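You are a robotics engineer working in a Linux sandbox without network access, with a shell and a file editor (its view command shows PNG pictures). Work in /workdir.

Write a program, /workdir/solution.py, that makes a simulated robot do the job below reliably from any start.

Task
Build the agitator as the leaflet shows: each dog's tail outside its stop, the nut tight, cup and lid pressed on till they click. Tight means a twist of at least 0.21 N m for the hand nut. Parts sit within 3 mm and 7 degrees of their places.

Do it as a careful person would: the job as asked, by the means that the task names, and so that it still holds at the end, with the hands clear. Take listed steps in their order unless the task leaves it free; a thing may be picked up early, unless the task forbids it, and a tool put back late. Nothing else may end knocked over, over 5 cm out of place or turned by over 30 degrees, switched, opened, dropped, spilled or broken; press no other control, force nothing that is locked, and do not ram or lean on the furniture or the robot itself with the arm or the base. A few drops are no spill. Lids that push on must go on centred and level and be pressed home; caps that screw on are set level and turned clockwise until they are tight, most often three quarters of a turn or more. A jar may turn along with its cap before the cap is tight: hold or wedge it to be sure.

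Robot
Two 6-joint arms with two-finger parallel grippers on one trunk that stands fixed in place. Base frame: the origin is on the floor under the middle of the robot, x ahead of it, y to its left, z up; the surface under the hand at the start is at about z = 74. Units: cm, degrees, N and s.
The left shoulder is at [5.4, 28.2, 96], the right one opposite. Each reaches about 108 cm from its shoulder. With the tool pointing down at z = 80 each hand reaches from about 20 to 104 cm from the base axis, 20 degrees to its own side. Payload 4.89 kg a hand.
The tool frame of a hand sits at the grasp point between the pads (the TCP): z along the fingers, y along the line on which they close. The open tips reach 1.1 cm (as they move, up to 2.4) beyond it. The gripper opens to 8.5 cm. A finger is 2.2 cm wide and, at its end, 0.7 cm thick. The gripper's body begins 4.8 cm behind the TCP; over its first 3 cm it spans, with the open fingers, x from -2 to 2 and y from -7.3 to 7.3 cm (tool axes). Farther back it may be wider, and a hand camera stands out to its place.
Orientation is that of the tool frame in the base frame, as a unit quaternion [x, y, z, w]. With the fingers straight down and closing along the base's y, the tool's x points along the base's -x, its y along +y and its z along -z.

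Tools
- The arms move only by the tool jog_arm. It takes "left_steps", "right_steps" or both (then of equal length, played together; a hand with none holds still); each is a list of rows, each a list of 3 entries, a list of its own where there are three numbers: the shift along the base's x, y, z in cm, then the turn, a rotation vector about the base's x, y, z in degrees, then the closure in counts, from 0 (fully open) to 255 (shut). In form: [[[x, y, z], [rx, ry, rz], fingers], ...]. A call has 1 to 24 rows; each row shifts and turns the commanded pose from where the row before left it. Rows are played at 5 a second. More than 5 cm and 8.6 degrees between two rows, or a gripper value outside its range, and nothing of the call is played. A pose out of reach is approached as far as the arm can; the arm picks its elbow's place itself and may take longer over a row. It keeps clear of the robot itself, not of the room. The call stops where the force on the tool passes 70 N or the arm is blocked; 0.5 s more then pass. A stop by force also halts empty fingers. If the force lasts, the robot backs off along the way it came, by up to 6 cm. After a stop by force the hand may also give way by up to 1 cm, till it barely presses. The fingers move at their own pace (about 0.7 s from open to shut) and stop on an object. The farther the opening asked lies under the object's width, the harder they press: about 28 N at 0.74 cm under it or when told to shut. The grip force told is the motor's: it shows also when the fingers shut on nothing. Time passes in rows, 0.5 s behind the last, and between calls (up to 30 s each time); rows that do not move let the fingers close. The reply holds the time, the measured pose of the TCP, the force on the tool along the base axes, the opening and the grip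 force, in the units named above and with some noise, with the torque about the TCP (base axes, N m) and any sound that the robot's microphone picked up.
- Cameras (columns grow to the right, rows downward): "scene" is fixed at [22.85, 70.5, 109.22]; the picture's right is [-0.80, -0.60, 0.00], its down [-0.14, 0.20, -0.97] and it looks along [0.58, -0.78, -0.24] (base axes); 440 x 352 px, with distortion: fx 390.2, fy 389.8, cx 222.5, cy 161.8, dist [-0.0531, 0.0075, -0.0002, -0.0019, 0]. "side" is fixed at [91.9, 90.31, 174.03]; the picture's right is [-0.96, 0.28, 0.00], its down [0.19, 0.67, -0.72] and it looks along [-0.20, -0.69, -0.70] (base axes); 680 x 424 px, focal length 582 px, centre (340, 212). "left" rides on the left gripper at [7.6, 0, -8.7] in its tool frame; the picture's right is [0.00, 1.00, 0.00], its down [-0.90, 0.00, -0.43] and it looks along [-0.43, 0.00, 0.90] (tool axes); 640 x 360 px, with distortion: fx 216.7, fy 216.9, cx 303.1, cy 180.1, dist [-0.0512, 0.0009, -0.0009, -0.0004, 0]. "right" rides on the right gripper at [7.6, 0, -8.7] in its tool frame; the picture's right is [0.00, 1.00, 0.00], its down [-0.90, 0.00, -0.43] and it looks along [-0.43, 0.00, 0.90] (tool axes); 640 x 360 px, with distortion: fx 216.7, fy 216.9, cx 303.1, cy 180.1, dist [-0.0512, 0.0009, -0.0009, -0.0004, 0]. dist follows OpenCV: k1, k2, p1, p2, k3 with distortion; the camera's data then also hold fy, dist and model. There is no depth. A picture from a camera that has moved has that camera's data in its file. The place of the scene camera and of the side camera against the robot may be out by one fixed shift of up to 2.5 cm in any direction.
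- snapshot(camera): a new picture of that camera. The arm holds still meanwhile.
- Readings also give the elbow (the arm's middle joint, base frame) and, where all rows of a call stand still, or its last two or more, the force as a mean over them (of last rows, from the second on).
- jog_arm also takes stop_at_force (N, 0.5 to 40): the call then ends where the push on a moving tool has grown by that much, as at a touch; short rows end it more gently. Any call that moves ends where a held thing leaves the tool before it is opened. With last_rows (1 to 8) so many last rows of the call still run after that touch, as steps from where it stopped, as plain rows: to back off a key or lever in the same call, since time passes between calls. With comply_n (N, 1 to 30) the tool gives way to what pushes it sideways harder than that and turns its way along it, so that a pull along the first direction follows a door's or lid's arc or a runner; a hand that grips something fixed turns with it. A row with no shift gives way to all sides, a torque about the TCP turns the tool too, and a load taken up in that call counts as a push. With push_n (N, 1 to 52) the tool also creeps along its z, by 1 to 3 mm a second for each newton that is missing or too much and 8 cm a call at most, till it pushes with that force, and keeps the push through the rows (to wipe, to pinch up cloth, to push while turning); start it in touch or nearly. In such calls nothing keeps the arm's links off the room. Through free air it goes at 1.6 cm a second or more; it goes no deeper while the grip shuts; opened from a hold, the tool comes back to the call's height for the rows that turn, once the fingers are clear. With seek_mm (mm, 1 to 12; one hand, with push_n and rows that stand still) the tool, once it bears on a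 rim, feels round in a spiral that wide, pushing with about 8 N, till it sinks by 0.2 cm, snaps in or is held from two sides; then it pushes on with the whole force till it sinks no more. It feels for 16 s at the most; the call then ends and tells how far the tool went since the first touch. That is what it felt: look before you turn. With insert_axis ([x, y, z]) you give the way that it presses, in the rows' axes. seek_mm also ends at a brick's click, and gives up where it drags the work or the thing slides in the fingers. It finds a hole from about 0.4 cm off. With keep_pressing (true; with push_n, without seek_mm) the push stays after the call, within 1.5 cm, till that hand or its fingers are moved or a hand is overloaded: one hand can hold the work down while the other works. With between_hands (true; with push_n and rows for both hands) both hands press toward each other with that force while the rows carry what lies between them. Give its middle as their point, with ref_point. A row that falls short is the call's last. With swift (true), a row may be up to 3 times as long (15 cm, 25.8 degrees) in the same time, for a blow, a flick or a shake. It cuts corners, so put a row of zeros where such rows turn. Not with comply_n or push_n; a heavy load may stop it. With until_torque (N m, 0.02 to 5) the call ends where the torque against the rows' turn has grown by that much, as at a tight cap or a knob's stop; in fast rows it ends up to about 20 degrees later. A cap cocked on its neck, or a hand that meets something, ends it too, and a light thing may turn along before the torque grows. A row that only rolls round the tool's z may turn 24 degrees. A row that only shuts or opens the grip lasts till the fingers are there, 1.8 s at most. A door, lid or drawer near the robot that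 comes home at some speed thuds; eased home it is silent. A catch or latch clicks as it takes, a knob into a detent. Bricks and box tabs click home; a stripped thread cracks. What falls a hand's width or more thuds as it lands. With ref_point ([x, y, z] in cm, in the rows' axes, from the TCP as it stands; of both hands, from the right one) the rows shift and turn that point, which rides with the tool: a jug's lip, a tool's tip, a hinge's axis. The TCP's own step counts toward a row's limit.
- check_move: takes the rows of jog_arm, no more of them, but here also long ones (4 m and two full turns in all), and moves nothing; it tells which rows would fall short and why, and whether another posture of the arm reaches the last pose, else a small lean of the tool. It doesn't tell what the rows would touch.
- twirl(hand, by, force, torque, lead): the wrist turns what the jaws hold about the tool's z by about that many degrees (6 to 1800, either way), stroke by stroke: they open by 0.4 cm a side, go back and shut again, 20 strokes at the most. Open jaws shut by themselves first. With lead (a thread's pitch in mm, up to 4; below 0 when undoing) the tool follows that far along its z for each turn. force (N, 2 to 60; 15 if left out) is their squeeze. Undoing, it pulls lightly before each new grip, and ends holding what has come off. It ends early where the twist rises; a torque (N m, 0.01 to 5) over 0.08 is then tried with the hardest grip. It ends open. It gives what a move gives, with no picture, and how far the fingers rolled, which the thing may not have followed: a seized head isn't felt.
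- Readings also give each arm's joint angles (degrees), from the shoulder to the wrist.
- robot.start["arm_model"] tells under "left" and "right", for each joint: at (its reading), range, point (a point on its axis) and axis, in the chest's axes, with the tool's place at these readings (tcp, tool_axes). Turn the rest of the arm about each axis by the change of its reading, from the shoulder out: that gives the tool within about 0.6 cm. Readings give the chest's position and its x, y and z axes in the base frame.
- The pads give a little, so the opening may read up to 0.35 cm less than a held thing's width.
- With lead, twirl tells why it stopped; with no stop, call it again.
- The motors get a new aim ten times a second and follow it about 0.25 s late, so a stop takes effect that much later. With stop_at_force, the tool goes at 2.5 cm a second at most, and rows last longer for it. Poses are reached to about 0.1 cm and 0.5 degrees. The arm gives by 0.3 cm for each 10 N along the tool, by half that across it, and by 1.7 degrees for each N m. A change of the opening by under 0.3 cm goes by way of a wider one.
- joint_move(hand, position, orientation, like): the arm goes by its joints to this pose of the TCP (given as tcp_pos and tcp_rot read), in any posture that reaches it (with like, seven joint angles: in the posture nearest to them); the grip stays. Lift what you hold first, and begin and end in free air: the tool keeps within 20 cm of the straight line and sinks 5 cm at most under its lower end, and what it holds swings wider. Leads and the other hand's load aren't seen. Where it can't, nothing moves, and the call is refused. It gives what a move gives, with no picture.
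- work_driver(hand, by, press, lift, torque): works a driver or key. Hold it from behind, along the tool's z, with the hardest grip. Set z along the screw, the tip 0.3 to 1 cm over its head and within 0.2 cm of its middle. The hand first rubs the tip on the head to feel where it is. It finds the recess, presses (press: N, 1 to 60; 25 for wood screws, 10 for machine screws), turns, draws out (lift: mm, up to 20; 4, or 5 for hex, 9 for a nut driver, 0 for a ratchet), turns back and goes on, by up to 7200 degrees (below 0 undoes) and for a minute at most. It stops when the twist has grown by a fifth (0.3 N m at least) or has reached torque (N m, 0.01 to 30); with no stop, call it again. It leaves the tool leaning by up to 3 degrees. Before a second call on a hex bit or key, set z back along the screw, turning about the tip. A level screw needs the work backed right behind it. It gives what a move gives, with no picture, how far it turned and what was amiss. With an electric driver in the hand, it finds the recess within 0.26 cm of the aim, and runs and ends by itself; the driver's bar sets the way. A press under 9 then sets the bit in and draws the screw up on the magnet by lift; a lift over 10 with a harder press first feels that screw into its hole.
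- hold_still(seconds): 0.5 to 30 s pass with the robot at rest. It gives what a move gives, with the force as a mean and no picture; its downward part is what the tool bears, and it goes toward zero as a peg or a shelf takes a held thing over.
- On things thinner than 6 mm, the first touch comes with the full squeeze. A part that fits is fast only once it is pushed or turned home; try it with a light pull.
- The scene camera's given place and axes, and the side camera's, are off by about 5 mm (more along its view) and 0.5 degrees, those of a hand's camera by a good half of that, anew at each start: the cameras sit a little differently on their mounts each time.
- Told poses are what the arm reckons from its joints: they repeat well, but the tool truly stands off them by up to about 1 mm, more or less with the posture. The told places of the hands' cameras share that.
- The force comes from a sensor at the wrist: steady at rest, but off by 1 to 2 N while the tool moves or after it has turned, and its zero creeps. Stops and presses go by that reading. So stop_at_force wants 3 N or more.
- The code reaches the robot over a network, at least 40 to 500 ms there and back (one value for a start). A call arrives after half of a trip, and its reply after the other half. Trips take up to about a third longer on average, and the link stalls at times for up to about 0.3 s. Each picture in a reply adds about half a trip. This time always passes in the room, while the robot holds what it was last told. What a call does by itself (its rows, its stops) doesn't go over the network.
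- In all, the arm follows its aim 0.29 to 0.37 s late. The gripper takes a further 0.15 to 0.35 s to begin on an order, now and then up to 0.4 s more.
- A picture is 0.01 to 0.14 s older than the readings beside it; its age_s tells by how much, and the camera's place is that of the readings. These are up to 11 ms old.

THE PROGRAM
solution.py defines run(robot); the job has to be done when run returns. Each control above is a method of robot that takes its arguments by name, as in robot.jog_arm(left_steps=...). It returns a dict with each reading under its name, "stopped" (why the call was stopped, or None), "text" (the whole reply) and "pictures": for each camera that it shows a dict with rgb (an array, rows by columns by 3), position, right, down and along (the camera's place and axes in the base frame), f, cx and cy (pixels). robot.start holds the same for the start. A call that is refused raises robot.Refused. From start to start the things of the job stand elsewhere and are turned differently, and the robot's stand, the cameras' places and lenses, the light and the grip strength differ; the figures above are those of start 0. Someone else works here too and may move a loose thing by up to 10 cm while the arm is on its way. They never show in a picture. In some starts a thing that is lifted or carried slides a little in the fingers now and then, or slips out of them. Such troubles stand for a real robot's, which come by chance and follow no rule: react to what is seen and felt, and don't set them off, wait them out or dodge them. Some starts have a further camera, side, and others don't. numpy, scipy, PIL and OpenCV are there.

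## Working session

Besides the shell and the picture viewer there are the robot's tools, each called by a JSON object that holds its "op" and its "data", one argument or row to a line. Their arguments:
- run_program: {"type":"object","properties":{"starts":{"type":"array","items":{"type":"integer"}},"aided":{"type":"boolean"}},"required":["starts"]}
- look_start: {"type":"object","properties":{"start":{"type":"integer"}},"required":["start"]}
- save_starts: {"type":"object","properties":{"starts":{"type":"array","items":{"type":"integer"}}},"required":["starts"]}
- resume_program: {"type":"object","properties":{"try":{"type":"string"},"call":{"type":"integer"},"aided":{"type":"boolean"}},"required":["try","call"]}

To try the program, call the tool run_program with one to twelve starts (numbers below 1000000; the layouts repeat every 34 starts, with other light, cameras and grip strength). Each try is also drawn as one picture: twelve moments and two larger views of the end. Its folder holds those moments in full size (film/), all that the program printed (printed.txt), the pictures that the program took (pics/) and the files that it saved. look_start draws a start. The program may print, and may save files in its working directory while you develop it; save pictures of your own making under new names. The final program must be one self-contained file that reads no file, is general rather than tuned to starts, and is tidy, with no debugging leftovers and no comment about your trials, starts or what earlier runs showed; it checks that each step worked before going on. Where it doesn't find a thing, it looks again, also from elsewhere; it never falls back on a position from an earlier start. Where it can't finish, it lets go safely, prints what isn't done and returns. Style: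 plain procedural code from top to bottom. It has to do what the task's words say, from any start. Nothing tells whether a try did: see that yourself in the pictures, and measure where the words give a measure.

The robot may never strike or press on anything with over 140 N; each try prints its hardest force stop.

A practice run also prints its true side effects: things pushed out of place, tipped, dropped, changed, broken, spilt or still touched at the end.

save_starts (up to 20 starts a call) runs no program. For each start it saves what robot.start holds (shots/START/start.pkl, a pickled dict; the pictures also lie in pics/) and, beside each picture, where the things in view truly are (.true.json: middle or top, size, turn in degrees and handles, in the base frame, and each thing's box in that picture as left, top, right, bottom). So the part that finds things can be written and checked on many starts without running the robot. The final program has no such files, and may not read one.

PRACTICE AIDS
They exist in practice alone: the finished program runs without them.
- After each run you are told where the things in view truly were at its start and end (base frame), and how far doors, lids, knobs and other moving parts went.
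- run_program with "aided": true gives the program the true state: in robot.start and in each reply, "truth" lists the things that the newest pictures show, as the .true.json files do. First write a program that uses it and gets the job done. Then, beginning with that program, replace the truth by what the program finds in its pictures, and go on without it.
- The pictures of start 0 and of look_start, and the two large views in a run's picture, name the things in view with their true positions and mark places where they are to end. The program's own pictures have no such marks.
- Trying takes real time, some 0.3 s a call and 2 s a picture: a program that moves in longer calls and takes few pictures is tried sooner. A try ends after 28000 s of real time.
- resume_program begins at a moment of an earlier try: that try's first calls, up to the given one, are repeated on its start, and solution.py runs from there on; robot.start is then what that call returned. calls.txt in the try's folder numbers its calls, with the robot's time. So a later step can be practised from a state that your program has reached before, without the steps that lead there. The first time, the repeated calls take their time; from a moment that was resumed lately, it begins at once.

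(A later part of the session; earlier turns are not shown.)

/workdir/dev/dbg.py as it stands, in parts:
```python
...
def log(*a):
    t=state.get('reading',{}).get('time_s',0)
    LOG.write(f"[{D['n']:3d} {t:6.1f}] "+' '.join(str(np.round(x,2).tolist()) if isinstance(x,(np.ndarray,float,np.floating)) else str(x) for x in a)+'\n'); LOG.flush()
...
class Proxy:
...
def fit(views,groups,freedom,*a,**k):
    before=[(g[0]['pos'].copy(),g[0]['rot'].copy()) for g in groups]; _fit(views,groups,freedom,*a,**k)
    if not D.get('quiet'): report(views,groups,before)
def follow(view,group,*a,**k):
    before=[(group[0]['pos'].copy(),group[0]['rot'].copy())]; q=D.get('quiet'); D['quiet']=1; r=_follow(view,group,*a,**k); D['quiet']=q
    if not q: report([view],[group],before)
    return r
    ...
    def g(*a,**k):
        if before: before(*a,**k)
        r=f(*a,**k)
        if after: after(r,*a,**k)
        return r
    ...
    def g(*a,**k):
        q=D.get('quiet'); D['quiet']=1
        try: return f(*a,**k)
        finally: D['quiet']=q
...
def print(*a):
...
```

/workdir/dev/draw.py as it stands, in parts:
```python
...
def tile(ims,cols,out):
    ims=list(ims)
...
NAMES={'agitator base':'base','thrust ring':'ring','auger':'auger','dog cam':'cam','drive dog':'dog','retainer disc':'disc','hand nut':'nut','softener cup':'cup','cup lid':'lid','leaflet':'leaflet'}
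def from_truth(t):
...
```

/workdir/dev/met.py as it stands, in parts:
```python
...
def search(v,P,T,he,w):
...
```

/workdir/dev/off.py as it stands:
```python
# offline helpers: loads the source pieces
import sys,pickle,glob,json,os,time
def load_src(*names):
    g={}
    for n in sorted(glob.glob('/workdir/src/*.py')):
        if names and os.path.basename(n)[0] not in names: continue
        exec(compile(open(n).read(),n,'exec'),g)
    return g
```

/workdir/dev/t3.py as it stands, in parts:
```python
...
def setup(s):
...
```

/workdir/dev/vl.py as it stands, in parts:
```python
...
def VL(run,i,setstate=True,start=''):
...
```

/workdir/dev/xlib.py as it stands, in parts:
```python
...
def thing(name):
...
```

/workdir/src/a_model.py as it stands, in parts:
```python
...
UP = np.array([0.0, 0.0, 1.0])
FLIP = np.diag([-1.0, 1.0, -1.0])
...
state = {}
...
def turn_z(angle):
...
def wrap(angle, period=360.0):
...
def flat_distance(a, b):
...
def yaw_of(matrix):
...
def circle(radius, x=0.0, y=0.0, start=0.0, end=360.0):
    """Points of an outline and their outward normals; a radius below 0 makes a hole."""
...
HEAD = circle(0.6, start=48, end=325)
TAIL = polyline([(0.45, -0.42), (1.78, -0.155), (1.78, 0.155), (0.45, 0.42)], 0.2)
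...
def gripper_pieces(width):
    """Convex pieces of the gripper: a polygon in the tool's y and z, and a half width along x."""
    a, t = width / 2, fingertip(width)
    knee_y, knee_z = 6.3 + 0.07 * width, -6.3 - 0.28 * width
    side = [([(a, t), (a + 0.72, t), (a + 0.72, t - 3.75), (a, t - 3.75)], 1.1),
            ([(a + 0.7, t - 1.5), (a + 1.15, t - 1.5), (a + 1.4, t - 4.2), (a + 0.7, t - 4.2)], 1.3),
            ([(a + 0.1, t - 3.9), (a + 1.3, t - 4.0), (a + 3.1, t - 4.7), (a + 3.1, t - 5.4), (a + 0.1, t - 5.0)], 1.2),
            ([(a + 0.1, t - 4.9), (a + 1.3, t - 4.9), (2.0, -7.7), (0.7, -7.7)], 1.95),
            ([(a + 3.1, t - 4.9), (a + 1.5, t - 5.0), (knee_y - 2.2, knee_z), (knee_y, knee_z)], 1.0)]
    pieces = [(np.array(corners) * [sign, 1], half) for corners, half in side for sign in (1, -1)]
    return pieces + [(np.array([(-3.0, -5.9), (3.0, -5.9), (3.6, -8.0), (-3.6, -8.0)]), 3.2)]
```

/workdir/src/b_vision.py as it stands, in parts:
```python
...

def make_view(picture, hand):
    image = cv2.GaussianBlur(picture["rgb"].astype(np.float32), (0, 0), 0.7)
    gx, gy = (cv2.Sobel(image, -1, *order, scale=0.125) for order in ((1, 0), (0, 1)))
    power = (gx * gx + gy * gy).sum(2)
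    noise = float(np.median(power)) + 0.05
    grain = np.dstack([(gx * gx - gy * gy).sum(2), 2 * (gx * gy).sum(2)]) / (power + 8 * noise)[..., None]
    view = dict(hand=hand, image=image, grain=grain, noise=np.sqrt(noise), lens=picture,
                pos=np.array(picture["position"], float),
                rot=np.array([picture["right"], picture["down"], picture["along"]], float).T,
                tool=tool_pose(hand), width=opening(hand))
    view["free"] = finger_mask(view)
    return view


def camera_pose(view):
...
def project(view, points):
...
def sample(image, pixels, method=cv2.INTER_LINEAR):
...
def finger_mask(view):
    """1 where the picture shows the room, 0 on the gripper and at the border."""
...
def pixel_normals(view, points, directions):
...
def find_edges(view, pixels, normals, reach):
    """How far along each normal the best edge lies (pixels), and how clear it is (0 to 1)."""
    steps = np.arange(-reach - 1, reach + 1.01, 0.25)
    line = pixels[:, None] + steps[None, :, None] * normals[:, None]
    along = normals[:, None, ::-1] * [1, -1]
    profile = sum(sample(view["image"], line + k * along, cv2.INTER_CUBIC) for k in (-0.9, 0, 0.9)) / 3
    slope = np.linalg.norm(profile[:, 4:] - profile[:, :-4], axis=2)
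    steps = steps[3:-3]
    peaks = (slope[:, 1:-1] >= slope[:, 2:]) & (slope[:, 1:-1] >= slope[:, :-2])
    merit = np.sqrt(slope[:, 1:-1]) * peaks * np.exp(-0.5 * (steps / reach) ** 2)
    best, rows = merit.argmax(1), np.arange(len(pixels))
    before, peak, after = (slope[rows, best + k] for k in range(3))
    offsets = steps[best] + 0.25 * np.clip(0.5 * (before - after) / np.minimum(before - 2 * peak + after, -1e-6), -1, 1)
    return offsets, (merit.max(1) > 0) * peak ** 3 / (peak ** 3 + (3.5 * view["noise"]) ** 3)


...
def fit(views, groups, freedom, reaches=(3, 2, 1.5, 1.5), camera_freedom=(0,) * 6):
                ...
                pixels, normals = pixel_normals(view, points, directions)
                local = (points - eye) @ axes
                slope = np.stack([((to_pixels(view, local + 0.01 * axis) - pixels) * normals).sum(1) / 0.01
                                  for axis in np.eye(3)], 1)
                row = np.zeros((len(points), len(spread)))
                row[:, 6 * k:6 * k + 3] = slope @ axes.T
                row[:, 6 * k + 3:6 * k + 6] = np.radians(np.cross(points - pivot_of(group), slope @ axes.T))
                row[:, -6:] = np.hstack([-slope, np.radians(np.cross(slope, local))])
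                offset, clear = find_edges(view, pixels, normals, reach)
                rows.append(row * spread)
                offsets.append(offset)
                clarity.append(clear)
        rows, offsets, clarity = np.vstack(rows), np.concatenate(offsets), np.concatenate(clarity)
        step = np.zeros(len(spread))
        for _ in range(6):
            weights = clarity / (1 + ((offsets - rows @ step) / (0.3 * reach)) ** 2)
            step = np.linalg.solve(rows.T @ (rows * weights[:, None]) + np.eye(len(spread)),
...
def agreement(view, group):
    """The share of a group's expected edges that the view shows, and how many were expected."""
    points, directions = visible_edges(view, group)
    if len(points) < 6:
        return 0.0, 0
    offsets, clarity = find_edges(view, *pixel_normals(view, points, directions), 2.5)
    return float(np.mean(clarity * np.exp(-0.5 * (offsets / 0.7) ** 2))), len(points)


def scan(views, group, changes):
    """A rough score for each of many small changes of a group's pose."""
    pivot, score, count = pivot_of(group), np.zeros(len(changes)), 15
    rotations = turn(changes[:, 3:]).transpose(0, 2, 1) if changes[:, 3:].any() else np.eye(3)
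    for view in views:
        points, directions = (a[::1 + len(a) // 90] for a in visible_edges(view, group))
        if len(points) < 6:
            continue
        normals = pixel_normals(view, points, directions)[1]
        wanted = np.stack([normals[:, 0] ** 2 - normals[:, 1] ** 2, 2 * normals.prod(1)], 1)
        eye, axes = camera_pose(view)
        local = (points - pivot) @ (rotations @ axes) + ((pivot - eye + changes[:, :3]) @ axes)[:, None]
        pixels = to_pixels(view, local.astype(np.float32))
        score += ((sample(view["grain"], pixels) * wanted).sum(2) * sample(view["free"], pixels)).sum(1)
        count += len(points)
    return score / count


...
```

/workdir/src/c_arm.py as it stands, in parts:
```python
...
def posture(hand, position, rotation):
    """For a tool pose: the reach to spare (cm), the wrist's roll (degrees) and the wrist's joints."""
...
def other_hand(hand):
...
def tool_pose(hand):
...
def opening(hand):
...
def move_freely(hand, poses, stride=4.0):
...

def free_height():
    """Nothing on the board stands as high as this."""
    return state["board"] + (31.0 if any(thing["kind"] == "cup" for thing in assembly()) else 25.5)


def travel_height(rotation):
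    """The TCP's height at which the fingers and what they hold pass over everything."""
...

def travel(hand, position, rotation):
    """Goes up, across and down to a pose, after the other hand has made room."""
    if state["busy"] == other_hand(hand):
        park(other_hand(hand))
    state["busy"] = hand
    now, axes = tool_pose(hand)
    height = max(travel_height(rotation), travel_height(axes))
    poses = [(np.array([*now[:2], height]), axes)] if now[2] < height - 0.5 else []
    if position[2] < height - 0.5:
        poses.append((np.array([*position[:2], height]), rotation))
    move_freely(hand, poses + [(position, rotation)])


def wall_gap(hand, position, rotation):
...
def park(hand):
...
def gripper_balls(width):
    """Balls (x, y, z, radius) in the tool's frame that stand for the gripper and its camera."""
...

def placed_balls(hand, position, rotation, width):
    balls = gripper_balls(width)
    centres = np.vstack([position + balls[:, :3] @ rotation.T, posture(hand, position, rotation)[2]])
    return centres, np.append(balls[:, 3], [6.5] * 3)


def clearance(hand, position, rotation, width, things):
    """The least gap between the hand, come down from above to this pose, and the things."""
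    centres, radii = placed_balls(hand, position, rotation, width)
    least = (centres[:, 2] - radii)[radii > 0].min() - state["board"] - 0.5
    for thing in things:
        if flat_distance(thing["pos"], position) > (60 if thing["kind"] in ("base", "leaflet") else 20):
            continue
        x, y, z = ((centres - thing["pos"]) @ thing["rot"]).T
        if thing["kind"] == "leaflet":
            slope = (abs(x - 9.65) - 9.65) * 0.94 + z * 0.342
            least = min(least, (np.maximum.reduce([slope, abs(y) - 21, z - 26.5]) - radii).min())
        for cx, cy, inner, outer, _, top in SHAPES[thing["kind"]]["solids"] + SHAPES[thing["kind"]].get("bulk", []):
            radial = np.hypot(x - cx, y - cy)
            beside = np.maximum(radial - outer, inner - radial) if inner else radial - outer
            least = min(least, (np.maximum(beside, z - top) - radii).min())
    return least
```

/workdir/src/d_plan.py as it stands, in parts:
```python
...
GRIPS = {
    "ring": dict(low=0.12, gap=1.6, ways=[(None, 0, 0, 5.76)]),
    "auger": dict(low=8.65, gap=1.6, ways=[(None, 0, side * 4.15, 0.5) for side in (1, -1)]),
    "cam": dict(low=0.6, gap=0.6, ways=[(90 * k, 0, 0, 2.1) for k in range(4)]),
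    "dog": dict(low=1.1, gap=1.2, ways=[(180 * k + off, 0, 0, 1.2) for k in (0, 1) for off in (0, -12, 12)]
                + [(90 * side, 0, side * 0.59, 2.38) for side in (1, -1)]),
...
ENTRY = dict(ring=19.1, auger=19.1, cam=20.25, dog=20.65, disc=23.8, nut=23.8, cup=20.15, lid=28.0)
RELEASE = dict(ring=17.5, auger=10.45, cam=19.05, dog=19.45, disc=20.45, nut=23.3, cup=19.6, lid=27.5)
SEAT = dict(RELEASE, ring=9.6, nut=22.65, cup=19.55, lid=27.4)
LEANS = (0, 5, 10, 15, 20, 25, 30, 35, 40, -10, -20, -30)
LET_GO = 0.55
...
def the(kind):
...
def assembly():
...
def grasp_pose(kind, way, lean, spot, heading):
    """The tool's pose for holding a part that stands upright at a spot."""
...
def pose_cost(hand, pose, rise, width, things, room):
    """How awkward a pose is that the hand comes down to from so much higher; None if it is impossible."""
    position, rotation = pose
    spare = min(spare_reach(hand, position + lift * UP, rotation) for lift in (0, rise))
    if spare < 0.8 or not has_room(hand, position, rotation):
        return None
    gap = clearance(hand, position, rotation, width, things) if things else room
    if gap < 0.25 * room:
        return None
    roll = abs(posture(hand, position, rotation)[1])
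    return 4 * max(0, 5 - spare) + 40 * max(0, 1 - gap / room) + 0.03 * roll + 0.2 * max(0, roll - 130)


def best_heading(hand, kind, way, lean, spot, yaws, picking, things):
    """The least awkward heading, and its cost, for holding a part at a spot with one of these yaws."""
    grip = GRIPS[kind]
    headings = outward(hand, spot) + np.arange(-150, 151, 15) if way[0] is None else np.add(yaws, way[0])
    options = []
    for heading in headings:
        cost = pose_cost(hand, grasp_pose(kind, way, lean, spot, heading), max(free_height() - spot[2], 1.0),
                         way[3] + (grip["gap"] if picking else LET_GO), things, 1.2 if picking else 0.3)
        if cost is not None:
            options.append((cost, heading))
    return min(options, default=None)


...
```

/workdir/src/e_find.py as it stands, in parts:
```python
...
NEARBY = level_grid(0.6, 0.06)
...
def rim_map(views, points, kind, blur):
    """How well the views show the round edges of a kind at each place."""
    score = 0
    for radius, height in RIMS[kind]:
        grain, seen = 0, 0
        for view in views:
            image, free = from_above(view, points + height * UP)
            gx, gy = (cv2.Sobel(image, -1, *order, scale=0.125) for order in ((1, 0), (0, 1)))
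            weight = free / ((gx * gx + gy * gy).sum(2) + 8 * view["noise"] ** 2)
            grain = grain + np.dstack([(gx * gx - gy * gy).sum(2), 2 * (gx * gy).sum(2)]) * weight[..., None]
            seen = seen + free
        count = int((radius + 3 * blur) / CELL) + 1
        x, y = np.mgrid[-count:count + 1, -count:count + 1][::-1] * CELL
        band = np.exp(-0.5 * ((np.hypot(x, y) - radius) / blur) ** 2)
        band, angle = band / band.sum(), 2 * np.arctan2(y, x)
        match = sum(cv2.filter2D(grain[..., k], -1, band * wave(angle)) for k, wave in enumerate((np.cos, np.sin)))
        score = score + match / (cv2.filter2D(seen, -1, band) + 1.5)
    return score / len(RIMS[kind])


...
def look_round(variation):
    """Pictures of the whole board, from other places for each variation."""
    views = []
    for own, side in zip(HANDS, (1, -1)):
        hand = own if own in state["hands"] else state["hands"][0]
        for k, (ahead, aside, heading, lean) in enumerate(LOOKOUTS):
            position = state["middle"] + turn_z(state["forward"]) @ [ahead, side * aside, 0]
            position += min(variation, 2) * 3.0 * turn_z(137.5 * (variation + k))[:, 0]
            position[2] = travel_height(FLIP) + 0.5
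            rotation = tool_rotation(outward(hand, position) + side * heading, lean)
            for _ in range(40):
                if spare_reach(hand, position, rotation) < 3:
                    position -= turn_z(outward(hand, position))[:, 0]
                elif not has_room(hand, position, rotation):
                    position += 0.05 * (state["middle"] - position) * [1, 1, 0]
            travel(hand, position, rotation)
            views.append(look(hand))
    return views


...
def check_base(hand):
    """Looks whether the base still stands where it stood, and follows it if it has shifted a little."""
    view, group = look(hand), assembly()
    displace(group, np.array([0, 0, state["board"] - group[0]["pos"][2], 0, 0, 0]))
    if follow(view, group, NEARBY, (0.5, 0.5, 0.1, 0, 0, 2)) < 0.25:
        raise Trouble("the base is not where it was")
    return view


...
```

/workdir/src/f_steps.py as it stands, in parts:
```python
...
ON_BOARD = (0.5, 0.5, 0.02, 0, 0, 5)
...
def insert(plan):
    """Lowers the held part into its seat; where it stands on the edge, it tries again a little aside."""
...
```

View /tmp/a.png

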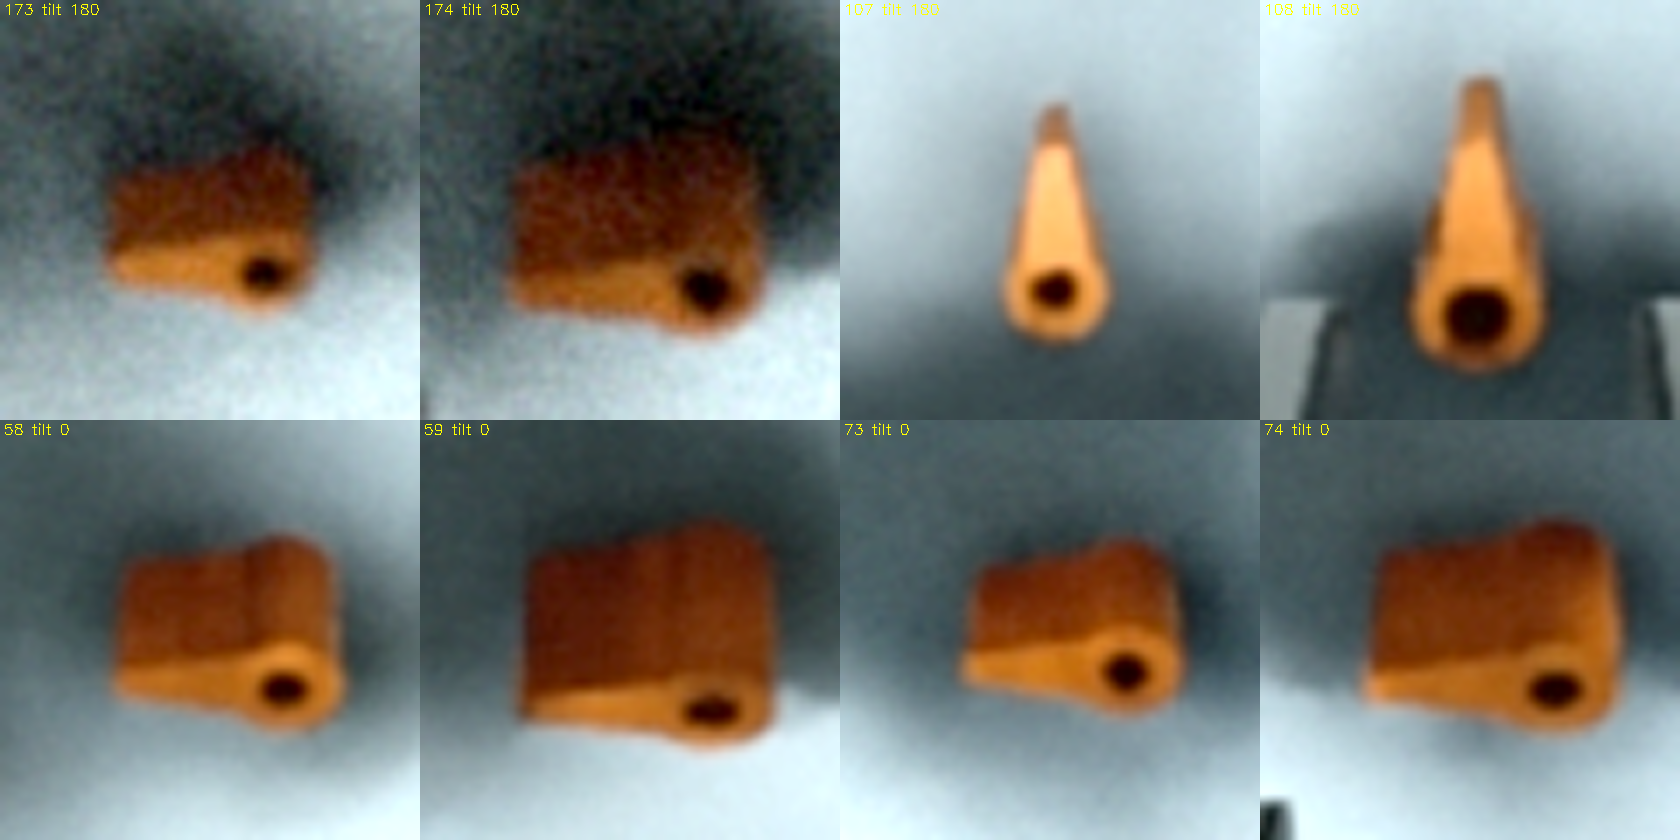

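```bash
cd /workdir && cat > dev/t12.py <<'E'
from vl import *
ims=[]
def rect(v,d,z,lab):
    s=np.arange(-1.4,2.6,.01); t=np.arange(-1.3,1.3,.01); x,y=np.meshgrid(s,-t)
    P=d['pos']+np.dstack([x,y,0*x+z])@d['rot'].T
    im=sample(v['lens']['rgb'].astype(np.float32),project(v,P),cv2.INTER_CUBIC)[...,::-1]
    im=np.ascontiguousarray((255*np.clip(im/np.percentile(im,99),0,1)**.8).astype(np.uint8))
    for a in np.arange(-1,2.6,.5):
        for b in np.arange(-1,1.1,.5): cv2.circle(im,(int(140+100*a),int(130+100*b)),1,(0,0,255),-1)
    for p in np.vstack([HEAD[0],TAIL[0],circle(.245)[0]]): cv2.circle(im,(int(140+100*p[0]),int(130-100*p[1])),1,(0,255,0),-1)
    cv2.putText(im,lab+str(((camera_pose(v)[0]-d['pos'])@d['rot']).round(1)),(3,14),0,0.5,(0,255,255),1); ims.append(im)
for run,st,i in ((19,18,107),(19,18,108),(19,18,173),(19,18,174),(19,8,51),(19,8,52),(19,1,74),(19,1,75)):
    v=VL(run,i,start=st)
    d=min([t for t in state['things'] if t['kind']=='dog'],key=lambda t:np.linalg.norm(t['pos']-v['tool'][0]))
    follow(v,[d],NEARBY,ON_BOARD)
    rect(v,d,1.8,f'{st}/{i}')
tile(ims,4,'/tmp/a.png')
E
cd dev && python t12.py
```

```text
(no output)
```

View /tmp/a.png

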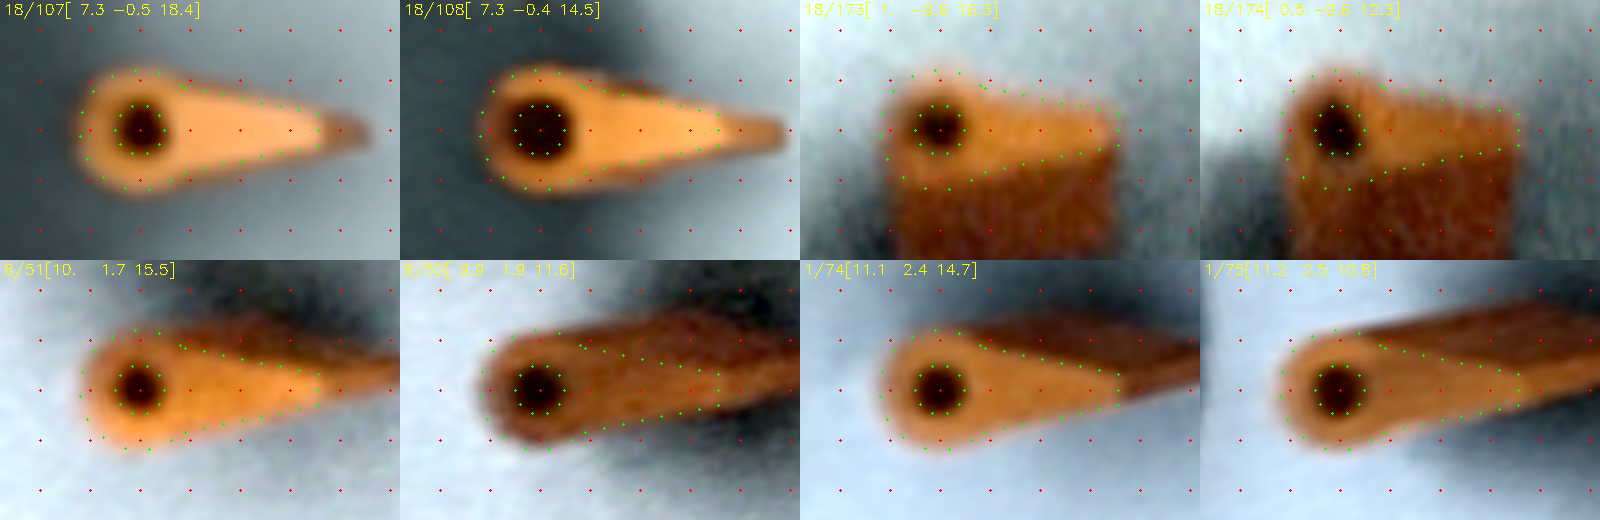

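```bash
cd /workdir && cat > dev/t13.py <<'E'
from vl import *
import re
def orange_view(view):
    rgb=view['image']; bright=rgb.sum(2)>np.percentile(rgb.sum(2),90)
    white=np.median(rgb[bright],axis=0)
    im=(rgb[...,0]-rgb[...,2]*white[0]/white[2])
    im=np.dstack([im,0*im]).astype(np.float32)
    gx,gy=(cv2.Sobel(im,-1,*o,scale=.125) for o in((1,0),(0,1))); power=(gx*gx+gy*gy).sum(2); noise=np.median(power)+.05
    return dict(view,image=im,noise=np.sqrt(noise),grain=np.dstack([(gx*gx-gy*gy).sum(2),2*(gx*gy).sum(2)])/(power+8*noise)[...,None])
def tr(v,t):
    c=[from_truth(x) for x in v['truth'] if NAMES.get(x['name'])==t['kind']]
    return min(c,key=lambda x:np.linalg.norm(x['pos']-t['pos'])) if c else None
if __name__=='__main__':
  R={}
  for st in (1,5,8,14,18,19,24):
    L=open(f'/workdir/runs/019_start{st}/log.txt').read()
    ids=[int(i) for i in re.findall(r'fit (\d+) cam built',L)][:11]; out=[]
    for i in ids:
        v=VL(19,i,start=st); g=assembly(); follow(v,g,NEARBY,(.5,.5,.1,0,0,0.01))
        cam=the('cam'); t=tr(v,cam)
        if cam['place']!='built' or not t: continue
        cam['rot']=turn_z(yaw_of(t['rot'])+wrap(yaw_of(cam['rot'])-yaw_of(t['rot']),90)*0+1.0)
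        fit([v],[[cam]],(.05,.05,.03,0,0,2),(2,1.5,1.5)); b=tr(v,g[0])
        out.append(f"{yaw_of(t['rot']):.0f}/{yaw_of(b['rot']):.0f}:{wrap(yaw_of(cam['rot'])-yaw_of(t['rot']),90):+.1f}({agreement(v,[cam])[0]:.2f})")
    print(st,*out)
    ids=[int(i) for i in re.findall(r'fit (\d+) dog built.*\n.*SEATED',L)]
    for i in ids[:4]:
        v=VL(19,i,start=st); g=assembly(); follow(v,g,NEARBY,(.5,.5,.1,0,0,0.01))
        if not state['gripped']: continue
        dog=min([t for t in state['things'] if t['kind']=='dog'],key=lambda t:np.linalg.norm(t['pos']-v['tool'][0])); t=tr(v,dog)
        if not t or np.linalg.norm(t['pos']-dog['pos'])>1: continue
        s=''
        for name,w in (('rgb',v),('or',orange_view(v))):
          for dy in (-6,6):
            d=dict(dog,place='built',pos=t['pos']+[.05,.05,.08],rot=turn_z(yaw_of(t['rot'])+dy)); fit([w],[[d]],(.1,.1,.05,0,0,8))
            e=wrap(yaw_of(d['rot'])-yaw_of(t['rot'])); R.setdefault(name,[]).append(e)
            s+=f" | {name} {(d['pos']-t['pos']).round(2)} {e:+.1f} a{agreement(w,[d])[0]:.2f}"
        print('   ',i,s)
  for k,x in R.items(): print(k,np.mean(x),np.std(x))
E
cd dev && python t13.py
```

```text
1 -178/-89:+0.0(0.64) -178/-89:+1.3(0.67) -179/-89:+0.2(0.64) -179/-89:-0.3(0.64) -176/-89:+0.3(0.54) -176/-89:+0.4(0.41) -177/-89:+0.1(0.40) -177/-89:+0.2(0.69) -177/-89:+0.3(0.70) -177/-89:+0.6(0.69)
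    73  | rgb [-0.02 -0.04  0.07] -0.3 a0.84 | rgb [-0.02 -0.04  0.07] +0.3 a0.84 | or [-0.01 -0.04  0.08] -1.9 a0.91 | or [-0.02 -0.04  0.07] -0.7 a0.89
    80  | rgb [0.03 0.08 0.08] -0.7 a0.67 | rgb [0.03 0.09 0.08] -0.2 a0.68 | or [0.02 0.08 0.08] -1.1 a0.77 | or [0.02 0.08 0.08] -0.7 a0.78
    91  | rgb [-0.11 -0.01  0.06] -11.2 a0.37 | rgb [-0.12 -0.02  0.06] +2.5 a0.46 | or [-0.13 -0.    0.05] -11.9 a0.41 | or [-0.12 -0.03  0.05] +5.1 a0.58
    99  | rgb [ 0.11 -0.15  0.03] -1.9 a0.90 | rgb [0.21 0.07 0.1 ] +3.2 a0.40 | or [ 0.1  -0.12  0.04] -3.4 a0.81 | or [ 0.1  -0.14  0.04] -1.9 a0.83
5 0/-90:+0.1(0.54) 0/-90:+0.6(0.55) 0/-90:+0.6(0.35) 0/-90:+2.2(0.30) 3/-90:+0.4(0.36) 3/-90:+1.2(0.32) 3/-90:+0.9(0.27) 2/-90:-0.2(0.29) 2/-90:+0.5(0.26) 2/-90:-0.0(0.27)
    43  | rgb [0.01 0.06 0.08] -1.9 a0.63 | rgb [0.01 0.05 0.08] -0.1 a0.62 | or [-0.01  0.08  0.07] -3.1 a0.72 | or [-0.01  0.06  0.07] -1.3 a0.74
    50  | rgb [0.02 0.06 0.08] -8.6 a0.42 | rgb [0.02 0.05 0.08] +4.2 a0.44 | or [-0.    0.04  0.08] +0.8 a0.73 | or [0.   0.06 0.08] +4.4 a0.73
    83  | rgb [0.05 0.05 0.08] -6.0 a0.00 | rgb [0.05 0.05 0.08] +6.0 a0.00 | or [0.05 0.05 0.08] -6.0 a0.00 | or [0.05 0.05 0.08] +6.0 a0.00
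8 -88/-87:+0.4(0.59) -88/-87:+0.6(0.58) -88/-87:+0.1(0.63) -88/-87:+0.9(0.60) -87/-87:-0.2(0.50) -87/-87:+0.0(0.48) -87/-87:+0.5(0.47) -87/-87:+0.4(0.44)
    43  | rgb [-0.05  0.13  0.06] -4.4 a0.49 | rgb [-0.04  0.12  0.06] +10.6 a0.37 | or [-0.03  0.13  0.06] -4.0 a0.60 | or [-0.04  0.13  0.06] +7.4 a0.53
    50  | rgb [-0.09  0.    0.05] -1.9 a0.67 | rgb [-0.09 -0.    0.05] -0.9 a0.68 | or [-0.11  0.02  0.06] -2.5 a0.67 | or [-0.07  0.01  0.06] +12.2 a0.51
    57  | rgb [-0.06  0.21  0.06] -1.3 a0.52 | rgb [-0.04  0.21  0.06] +12.4 a0.35 | or [-0.08  0.22  0.05] -1.0 a0.65 | or [-0.05  0.21  0.05] +16.9 a0.54
    64  | rgb [0.02 0.19 0.07] -6.4 a0.32 | rgb [0.01 0.2  0.06] +4.7 a0.43 | or [-0.    0.21  0.06] -5.3 a0.42 | or [-0.    0.21  0.06] +4.6 a0.59
14 -91/-90:+0.6(0.60) -91/-90:+1.3(0.60) -91/-90:+0.1(0.64) -91/-90:+0.1(0.65) -92/-90:+1.2(0.48) -92/-90:+0.3(0.34) -92/-90:+0.1(0.58) -92/-90:+0.2(0.50)
    43  | rgb [0.02 0.04 0.09] -2.7 a0.67 | rgb [0.02 0.04 0.08] -1.0 a0.68 | or [0.03 0.03 0.08] -1.5 a0.69 | or [0.03 0.04 0.08] +0.1 a0.69
    50  | rgb [ 0.06 -0.07  0.07] -4.0 a0.70 | rgb [ 0.05 -0.08  0.07] -1.6 a0.69 | or [ 0.05 -0.07  0.06] -1.9 a0.78 | or [ 0.04 -0.09  0.06] +0.5 a0.79
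    57  | rgb [0.01 0.02 0.08] +0.7 a0.58 | rgb [0.02 0.03 0.08] +2.7 a0.60 | or [0.   0.02 0.08] +1.3 a0.79 | or [0.01 0.02 0.08] +3.1 a0.79
    64  | rgb [0.04 0.02 0.08] +0.6 a0.73 | rgb [0.05 0.01 0.08] +1.2 a0.73 | or [0.03 0.03 0.08] +1.6 a0.78 | or [0.04 0.02 0.08] +2.7 a0.78
18 0/-90:-0.4(0.73) 0/-90:+0.9(0.69) 0/-90:+0.7(0.69) -1/-90:+0.9(0.64) -2/-90:+0.8(0.63) -2/-90:+0.5(0.55) -3/-90:+1.9(0.42) -3/-90:+0.9(0.46) -3/-90:+2.5(0.45) -3/-90:+1.7(0.50)
    45  | rgb [0.02 0.05 0.06] -0.6 a0.89 | rgb [0.02 0.05 0.06] +0.1 a0.89 | or [0.04 0.06 0.07] -1.3 a0.80 | or [0.02 0.07 0.06] +0.3 a0.80Traceback (most recent call last):
  File "/workdir/dev/t13.py", line 30, in <module>
    dog=min([t for t in state['things'] if t['kind']=='dog'],key=lambda t:np.linalg.norm(t['pos']-v['tool'][0])); t=tr(v,dog)
ValueError: min() iterable argument is empty
```

```bash
cd /workdir && cp -r src src_019 && python - <<'E'
import re
def sub(f,a,b,n=1):
    s=open(f).read(); assert a in s,(f,a); open(f,'w').write(s.replace(a,b,n))
A,B,C,Dp,E_,F,G=[f'src/{x}' for x in('a_model.py','b_vision.py','c_arm.py','d_plan.py','e_find.py','f_steps.py','g_run.py')]
sub(A,"""            ([(a + 0.7, t - 1.5), (a + 1.15, t - 1.5),""","""            ([(a + 0.7, t - 0.65), (a + 1.1, t - 0.65), (a + 1.15, t - 1.5), (a + 0.7, t - 1.5)], 0.75),
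            ([(a + 0.7, t - 1.5), (a + 1.15, t - 1.5),""")
sub(B,'''def make_view(picture, hand):
    image = cv2.GaussianBlur(picture["rgb"].astype(np.float32), (0, 0), 0.7)
    gx, gy = (cv2.Sobel(image, -1, *order, scale=0.125) for order in ((1, 0), (0, 1)))
    power = (gx * gx + gy * gy).sum(2)
    noise = float(np.median(power)) + 0.05
    grain = np.dstack([(gx * gx - gy * gy).sum(2), 2 * (gx * gy).sum(2)]) / (power + 8 * noise)[..., None]
    view = dict(hand=hand, image=image, grain=grain, noise=np.sqrt(noise), lens=picture,
                pos=np.array(picture["position"], float),
                rot=np.array([picture["right"], picture["down"], picture["along"]], float).T,
                tool=tool_pose(hand), width=opening(hand))
    view["free"] = finger_mask(view)
    return view
''','''def slopes(image):
    """The strength of the edges in an image, and their direction as a vector at twice its angle."""
    gx, gy = (np.atleast_3d(cv2.Sobel(image, -1, *order, scale=0.125)) for order in ((1, 0), (0, 1)))
    return (gx * gx + gy * gy).sum(2), np.dstack([(gx * gx - gy * gy).sum(2), 2 * (gx * gy).sum(2)])


def edge_data(image):
    power, grain = slopes(image)
    noise = float(np.median(power)) + 0.05
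    return dict(image=image, grain=grain / (power + 8 * noise)[..., None], noise=np.sqrt(noise))


def make_view(picture, hand):
    image = cv2.GaussianBlur(picture["rgb"].astype(np.float32), (0, 0), 0.7)
    view = dict(edge_data(image), hand=hand, lens=picture, tool=tool_pose(hand), width=opening(hand),
                pos=np.array(picture["position"], float),
                rot=np.array([picture["right"], picture["down"], picture["along"]], float).T)
    view["free"] = finger_mask(view)
    unclipped = image[image.max(2) < 250]
    white = np.median(unclipped[unclipped.sum(1) >= np.percentile(unclipped.sum(1), 92)], axis=0)
    view["orange"] = dict(view, **edge_data(image[..., 0] - image[..., 2] * (white[0] / white[2])))
    return view


def suited(view, group):
    """The dogs stand out best where only the orange of a picture is kept."""
    return view["orange"] if group[0]["kind"] == "dog" else view
''')
sub(B,"""    profile = sum(sample(view["image"], line + k * along, cv2.INTER_CUBIC) for k in (-0.9, 0, 0.9)) / 3
""","""    profile = np.atleast_3d(sum(sample(view["image"], line + k * along, cv2.INTER_CUBIC) for k in (-0.9, 0, 0.9)) / 3)
""")
sub(B,"offset, clear = find_edges(view, pixels, normals, reach)","offset, clear = find_edges(suited(view, group), pixels, normals, reach)")
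sub(B,"find_edges(view, *pixel_normals(view, points, directions), 2.5)","find_edges(suited(view, group), *pixel_normals(view, points, directions), 2.5)")
sub(B,"""score += ((sample(view["grain"], pixels) * wanted)""","""score += ((sample(suited(view, group)["grain"], pixels) * wanted)""")
sub(E_,"""            gx, gy = (cv2.Sobel(image, -1, *order, scale=0.125) for order in ((1, 0), (0, 1)))
            weight = free / ((gx * gx + gy * gy).sum(2) + 8 * view["noise"] ** 2)
            grain = grain + np.dstack([(gx * gx - gy * gy).sum(2), 2 * (gx * gy).sum(2)]) * weight[..., None]
""","""            power, direction = slopes(image)
            grain = grain + direction * (free / (power + 8 * view["noise"] ** 2))[..., None]
""")
sub(E_,"(0.5, 0.5, 0.1, 0, 0, 2)) < 0.25","(0.5, 0.5, 0.1, 0, 0, 0)) < 0.25")
sub(Dp,'"cam": dict(low=0.6, gap=0.6','"cam": dict(low=0.9, gap=0.6')
E
cat dev/t3.py
```

```text
from vl import *
import json,itertools
W=pickle.load(open('/workdir/dev/walls.pkl','rb'))
def setup(s):
    d=pickle.load(open(f'/workdir/shots/{s}/start.pkl','rb')); T={}
    for c in ('scene','left','right','side'):
        for t in json.load(open(f'/workdir/shots/{s}/pics/000_{c}.true.json'))['things']: T[(t['name'],tuple(t['centre']))]=t
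    state.clear(); state.update(reading=d,board=74.9,balls={},held=None,arms={h:read_arm(d,h) for h in HANDS})
    state['things']=[x for x in map(from_truth,T.values()) if x and x['kind']!='leaflet']; b=the('base'); y=yaw_of(b['rot'])+90
    state['things']+=[new_thing('leaflet',b['pos']+turn_z(y)@[15.8,-22.7,0],y),new_thing('rest',b['pos']+turn_z(y)@[-10,28.6,0])]
    state.update(middle=b['pos'].copy(),forward=bearing(b['pos'])); state['hands']=[h for h in HANDS if can_serve(h)]
    yaw=45 if s==32 else 0; p,n=W[s]; dist=58.3 if s==14 else (b['pos']-p)@n
    note_wall(b['pos']-dist*turn_z(yaw)[:,1],yaw); return b
def f(p): return 'NONE' if not p else f"{p['hand'][0]}{p['lean']}{'p' if p['way'][2] and p['way'][3]>2 else ''}/{p['cost']:.0f}"
if __name__=='__main__':
  for s in map(int,sys.argv[1:]):
    b=setup(s); out=[]; t0=time.time()
    for k,n in STEPS:
        parts=[p for p in standing(k) if p['place']=='table']; seats=free_seats(k)
        if not parts: out.append('-'); continue
        plan=plan_mounting(parts,seats); o=f(plan)
        if not plan or plan['cost']>50:
            r=plan_relay(plan['part'] if plan else parts[0],seats); o+='>R'+f(r)
            if r and (not plan or r['cost']<plan['cost']):
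                r['part'].update(pos=r['spot'],rot=turn_z(r['target'][1])); plan=plan_mounting(parts,seats); o+='>'+f(plan)
        out.append(o)
        if plan: put_in_seat(plan['part'],plan['target'])
    print(s,''.join(h[0] for h in state['hands']),' '.join(out),round(time.time()-t0),flush=True)
```

```bash
cd /workdir && cat > dev/ed.py <<'E'
A,B,C,P,E,F,G=[f'/workdir/src/{x}' for x in('a_model.py','b_vision.py','c_arm.py','d_plan.py','e_find.py','f_steps.py','g_run.py')]
def sub(f,a,b,n=1):
    s=open(f).read(); assert a in s,(f,a); open(f,'w').write(s.replace(a,b,n))
def setdef(f,name,text):
    import re
    s=open(f).read(); m=re.search(r'^def %s\(.*?(?=^\S|\Z)'%name,s[s.index('def %s('%name):].replace('def %s('%name,'def %s('%name,1),re.S|re.M)
    i=s.index('def %s('%name); j=i+4
    m=re.search(r'^\S',s[j:][s[j:].index('\n'):],re.M)
    end=len(s) if not m else j+s[j:].index('\n')+m.start()
    tail='\n\n\n' if m else '\n'
    open(f,'w').write(s[:i]+(text.strip('\n')+tail if text else '')+s[end:])
E
python - <<'X'
import sys; sys.path.insert(0,'dev')
from ed import *
setdef(C,'travel_height','')
setdef(C,'free_height','''
def free_height():
    """Nothing on the board stands as high as this."""
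    return state["board"] + (31.0 if any(thing["kind"] == "cup" for thing in assembly()) else 25.5)
''')
setdef(C,'travel','''
def travel(hand, position, rotation):
    """Takes an empty hand up, across and down to a pose, after the other hand has made room."""
    if state["busy"] == other_hand(hand):
        park(other_hand(hand))
    state["busy"] = hand
    now, axes = tool_pose(hand)
    height = free_height() + 3
    poses = [(np.array([*now[:2], height]), axes)] if now[2] < height - 0.5 else []
    if position[2] < height - 0.5:
        poses.append((np.array([*position[:2], height]), rotation))
    move_freely(hand, poses + [(position, rotation)])
''')
sub(E,"position[2] = travel_height(FLIP) + 0.5","position[2] = free_height() + 3.5")
setdef(C,'placed_balls','''
def placed_balls(hand, position, rotation, width):
    """The balls of the gripper and of the wrist at a pose, in the base frame."""
    balls = gripper_balls(width)
    wrist = np.insert(posture(hand, position, rotation)[2], 3, 6.5, axis=1)
    return np.vstack([np.column_stack([position + balls[:, :3] @ rotation.T, balls[:, 3]]), wrist])
''')
sub(C,'''def clearance(hand, position, rotation, width, things):
    """The least gap between the hand, come down from above to this pose, and the things."""
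    centres, radii = placed_balls(hand, position, rotation, width)
''','''def clearance(balls, things):
    """The least gap between the things and balls that have come down from above."""
    centres, radii = balls[:, :3], balls[:, 3]
''')
sub(C,'''flat_distance(thing["pos"], position) > (60 if thing["kind"] in ("base", "leaflet") else 20)''','''flat_distance(thing["pos"], centres[0]) > (70 if thing["kind"] in ("base", "leaflet") else 30)''')
sub(P,"clearance(hand, position, rotation, width, things) if things else room","clearance(placed_balls(hand, position, rotation, width), things)")
sub(P,"RELEASE = dict(ring=17.5,","RELEASE = dict(ring=9.6,")
sub(P,"SEAT = dict(RELEASE, ring=9.6, nut","SEAT = dict(RELEASE, nut")
sub(P,"LEANS = (0, 5, 10, 15, 20, 25, 30, 35, 40, -10, -20, -30)","LEANS = (0, 5, 10, 15, 20, 25, 30, 35, 40, 45, -10, -20, -30, -40, -45, -50)")
X
cd dev && (python t3.py 0 1 2 3 4 5 6 7 > /tmp/p1 2>&1 & python t3.py 8 14 18 19 22 24 27 32; wait; cat /tmp/p1)
```

```text
8 lr l-50/63>Rl20/68 l35/17 r15/5 r15p/21 r-20p/27 r20p/35 r20p/38 r20/6 l30/12 r20/6 r20/6 7
14 lr l-50/59>Rl0/59>l-50/59 l20/6 r10/4 r5p/19 r5p/19 r10p/23 r20p/26 l10/3 l15/6 r10/3 r15/5 11
18 lr l-50/61>Rl5/62 l25/8 l20/9 r30p/29 r30p/31 l35/45 r-50/81>Rr0/31>l20p/28 l20/24 l20/6 r30/12 r30/12 16
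19 lr l-50/60>Rl0/61 l30/12 l25/11 r30p/31 r30/45 r25p/56>Rr20p/47>l30/42 r-50/81>Rr0/27>l20p/23 l20/6 l15/6 r30/12 r30/13 23
22 lr l-50/59>Rr0/60 l30/12 r0/1 r5p/19 r5p/19 r5p/19 r5p/21 l20/8 l20/7 r0/1 r5/2 8
24 lr r-50/62>Rl0/62>l-50/61 l35/24 r20/8 r15p/22 r25p/26 r-20p/30 r20p/38 l35/18 l35/18 r20/6 r25/9 8
27 lr l-50/59>Rl0/60 l25/12 r0/1 r5p/19 r5p/19 r5p/20 r5p/20 r0/0 r20/6 r0/0 r5/2 9
32 l l-50/58>Rl0/57>l-50/55 l-20/6 l0/0 l5p/18 l5p/20 l5p/20 l5p/21 l0/0 l0/0 l0/0 l0/1 6
0 lr l-50/61>Rl0/60>l-50/59 l25/8 r15/6 r10p/20 r15p/23 r20p/29 r15p/24 l25/9 l20/6 r15/5 r15/5 8
1 lr l-50/61>Rl0/60>l-50/60 l25/8 r20/8 r20p/24 r30/42 r10/49 r25p/62>Rr0/29>l20p/24 l20/24 l15/6 r20/6 r25/9 22
2 lr l-50/60>Rl0/60 l20/6 r0/2 r5p/19 r5p/20 r10p/20 r15p/24 l15/5 l15/5 r0/1 r5/3 9
3 lr l-50/60>Rl5/62 l20/6 r10/5 r10p/20 r15p/22 r20p/26 r-20p/26 l15/5 l10/3 r15/5 r15/5 9
4 lr l-50/59>Rl0/58>l-50/58 l20/6 r15/6 l15p/20 r10p/20 r15p/22 r-10p/25 l10/3 l10/3 r15/5 r15/6 8
5 lr l-50/61>Rl5/64 r35/17 r5/4 r5p/19 r5p/19 r10p/19 r15p/42 r5/2 l30/13 r5/3 r10/3 8
6 lr l-50/60>Rl0/61 l30/15 r15/5 r15p/24 r-20p/27 r20p/33 r30/42 l25/12 l25/11 r20/6 r20/6 7
7 lr l-50/60>Rl0/60 l25/8 r15/6 r15p/23 r20p/25 l20p/25 r20p/25 l20/6 l20/8 r15/6 r20/6 8
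```

```bash
cd /workdir/dev && cat > t14.py <<'E'
from t3 import *
b=setup(0)
for lean in (0,10,20,25,30,35,40,45,-20,-30,-40,-50):
    for h in np.arange(19,9.5,-.25):
        p,R=grasp_pose('ring',GRIPS['ring']['ways'][0],lean,b['pos']+h*UP,0)
        if clearance(placed_balls('left',p,R,6.3),[b])<.3: break
    print(lean,h+.25)
E
python t14.py
```

```text
0 17.25
10 17.25
20 17.0
25 16.75
30 16.75
35 15.0
40 12.5
45 10.75
-20 17.0
-30 16.75
-40 12.5
-50 10.0
```

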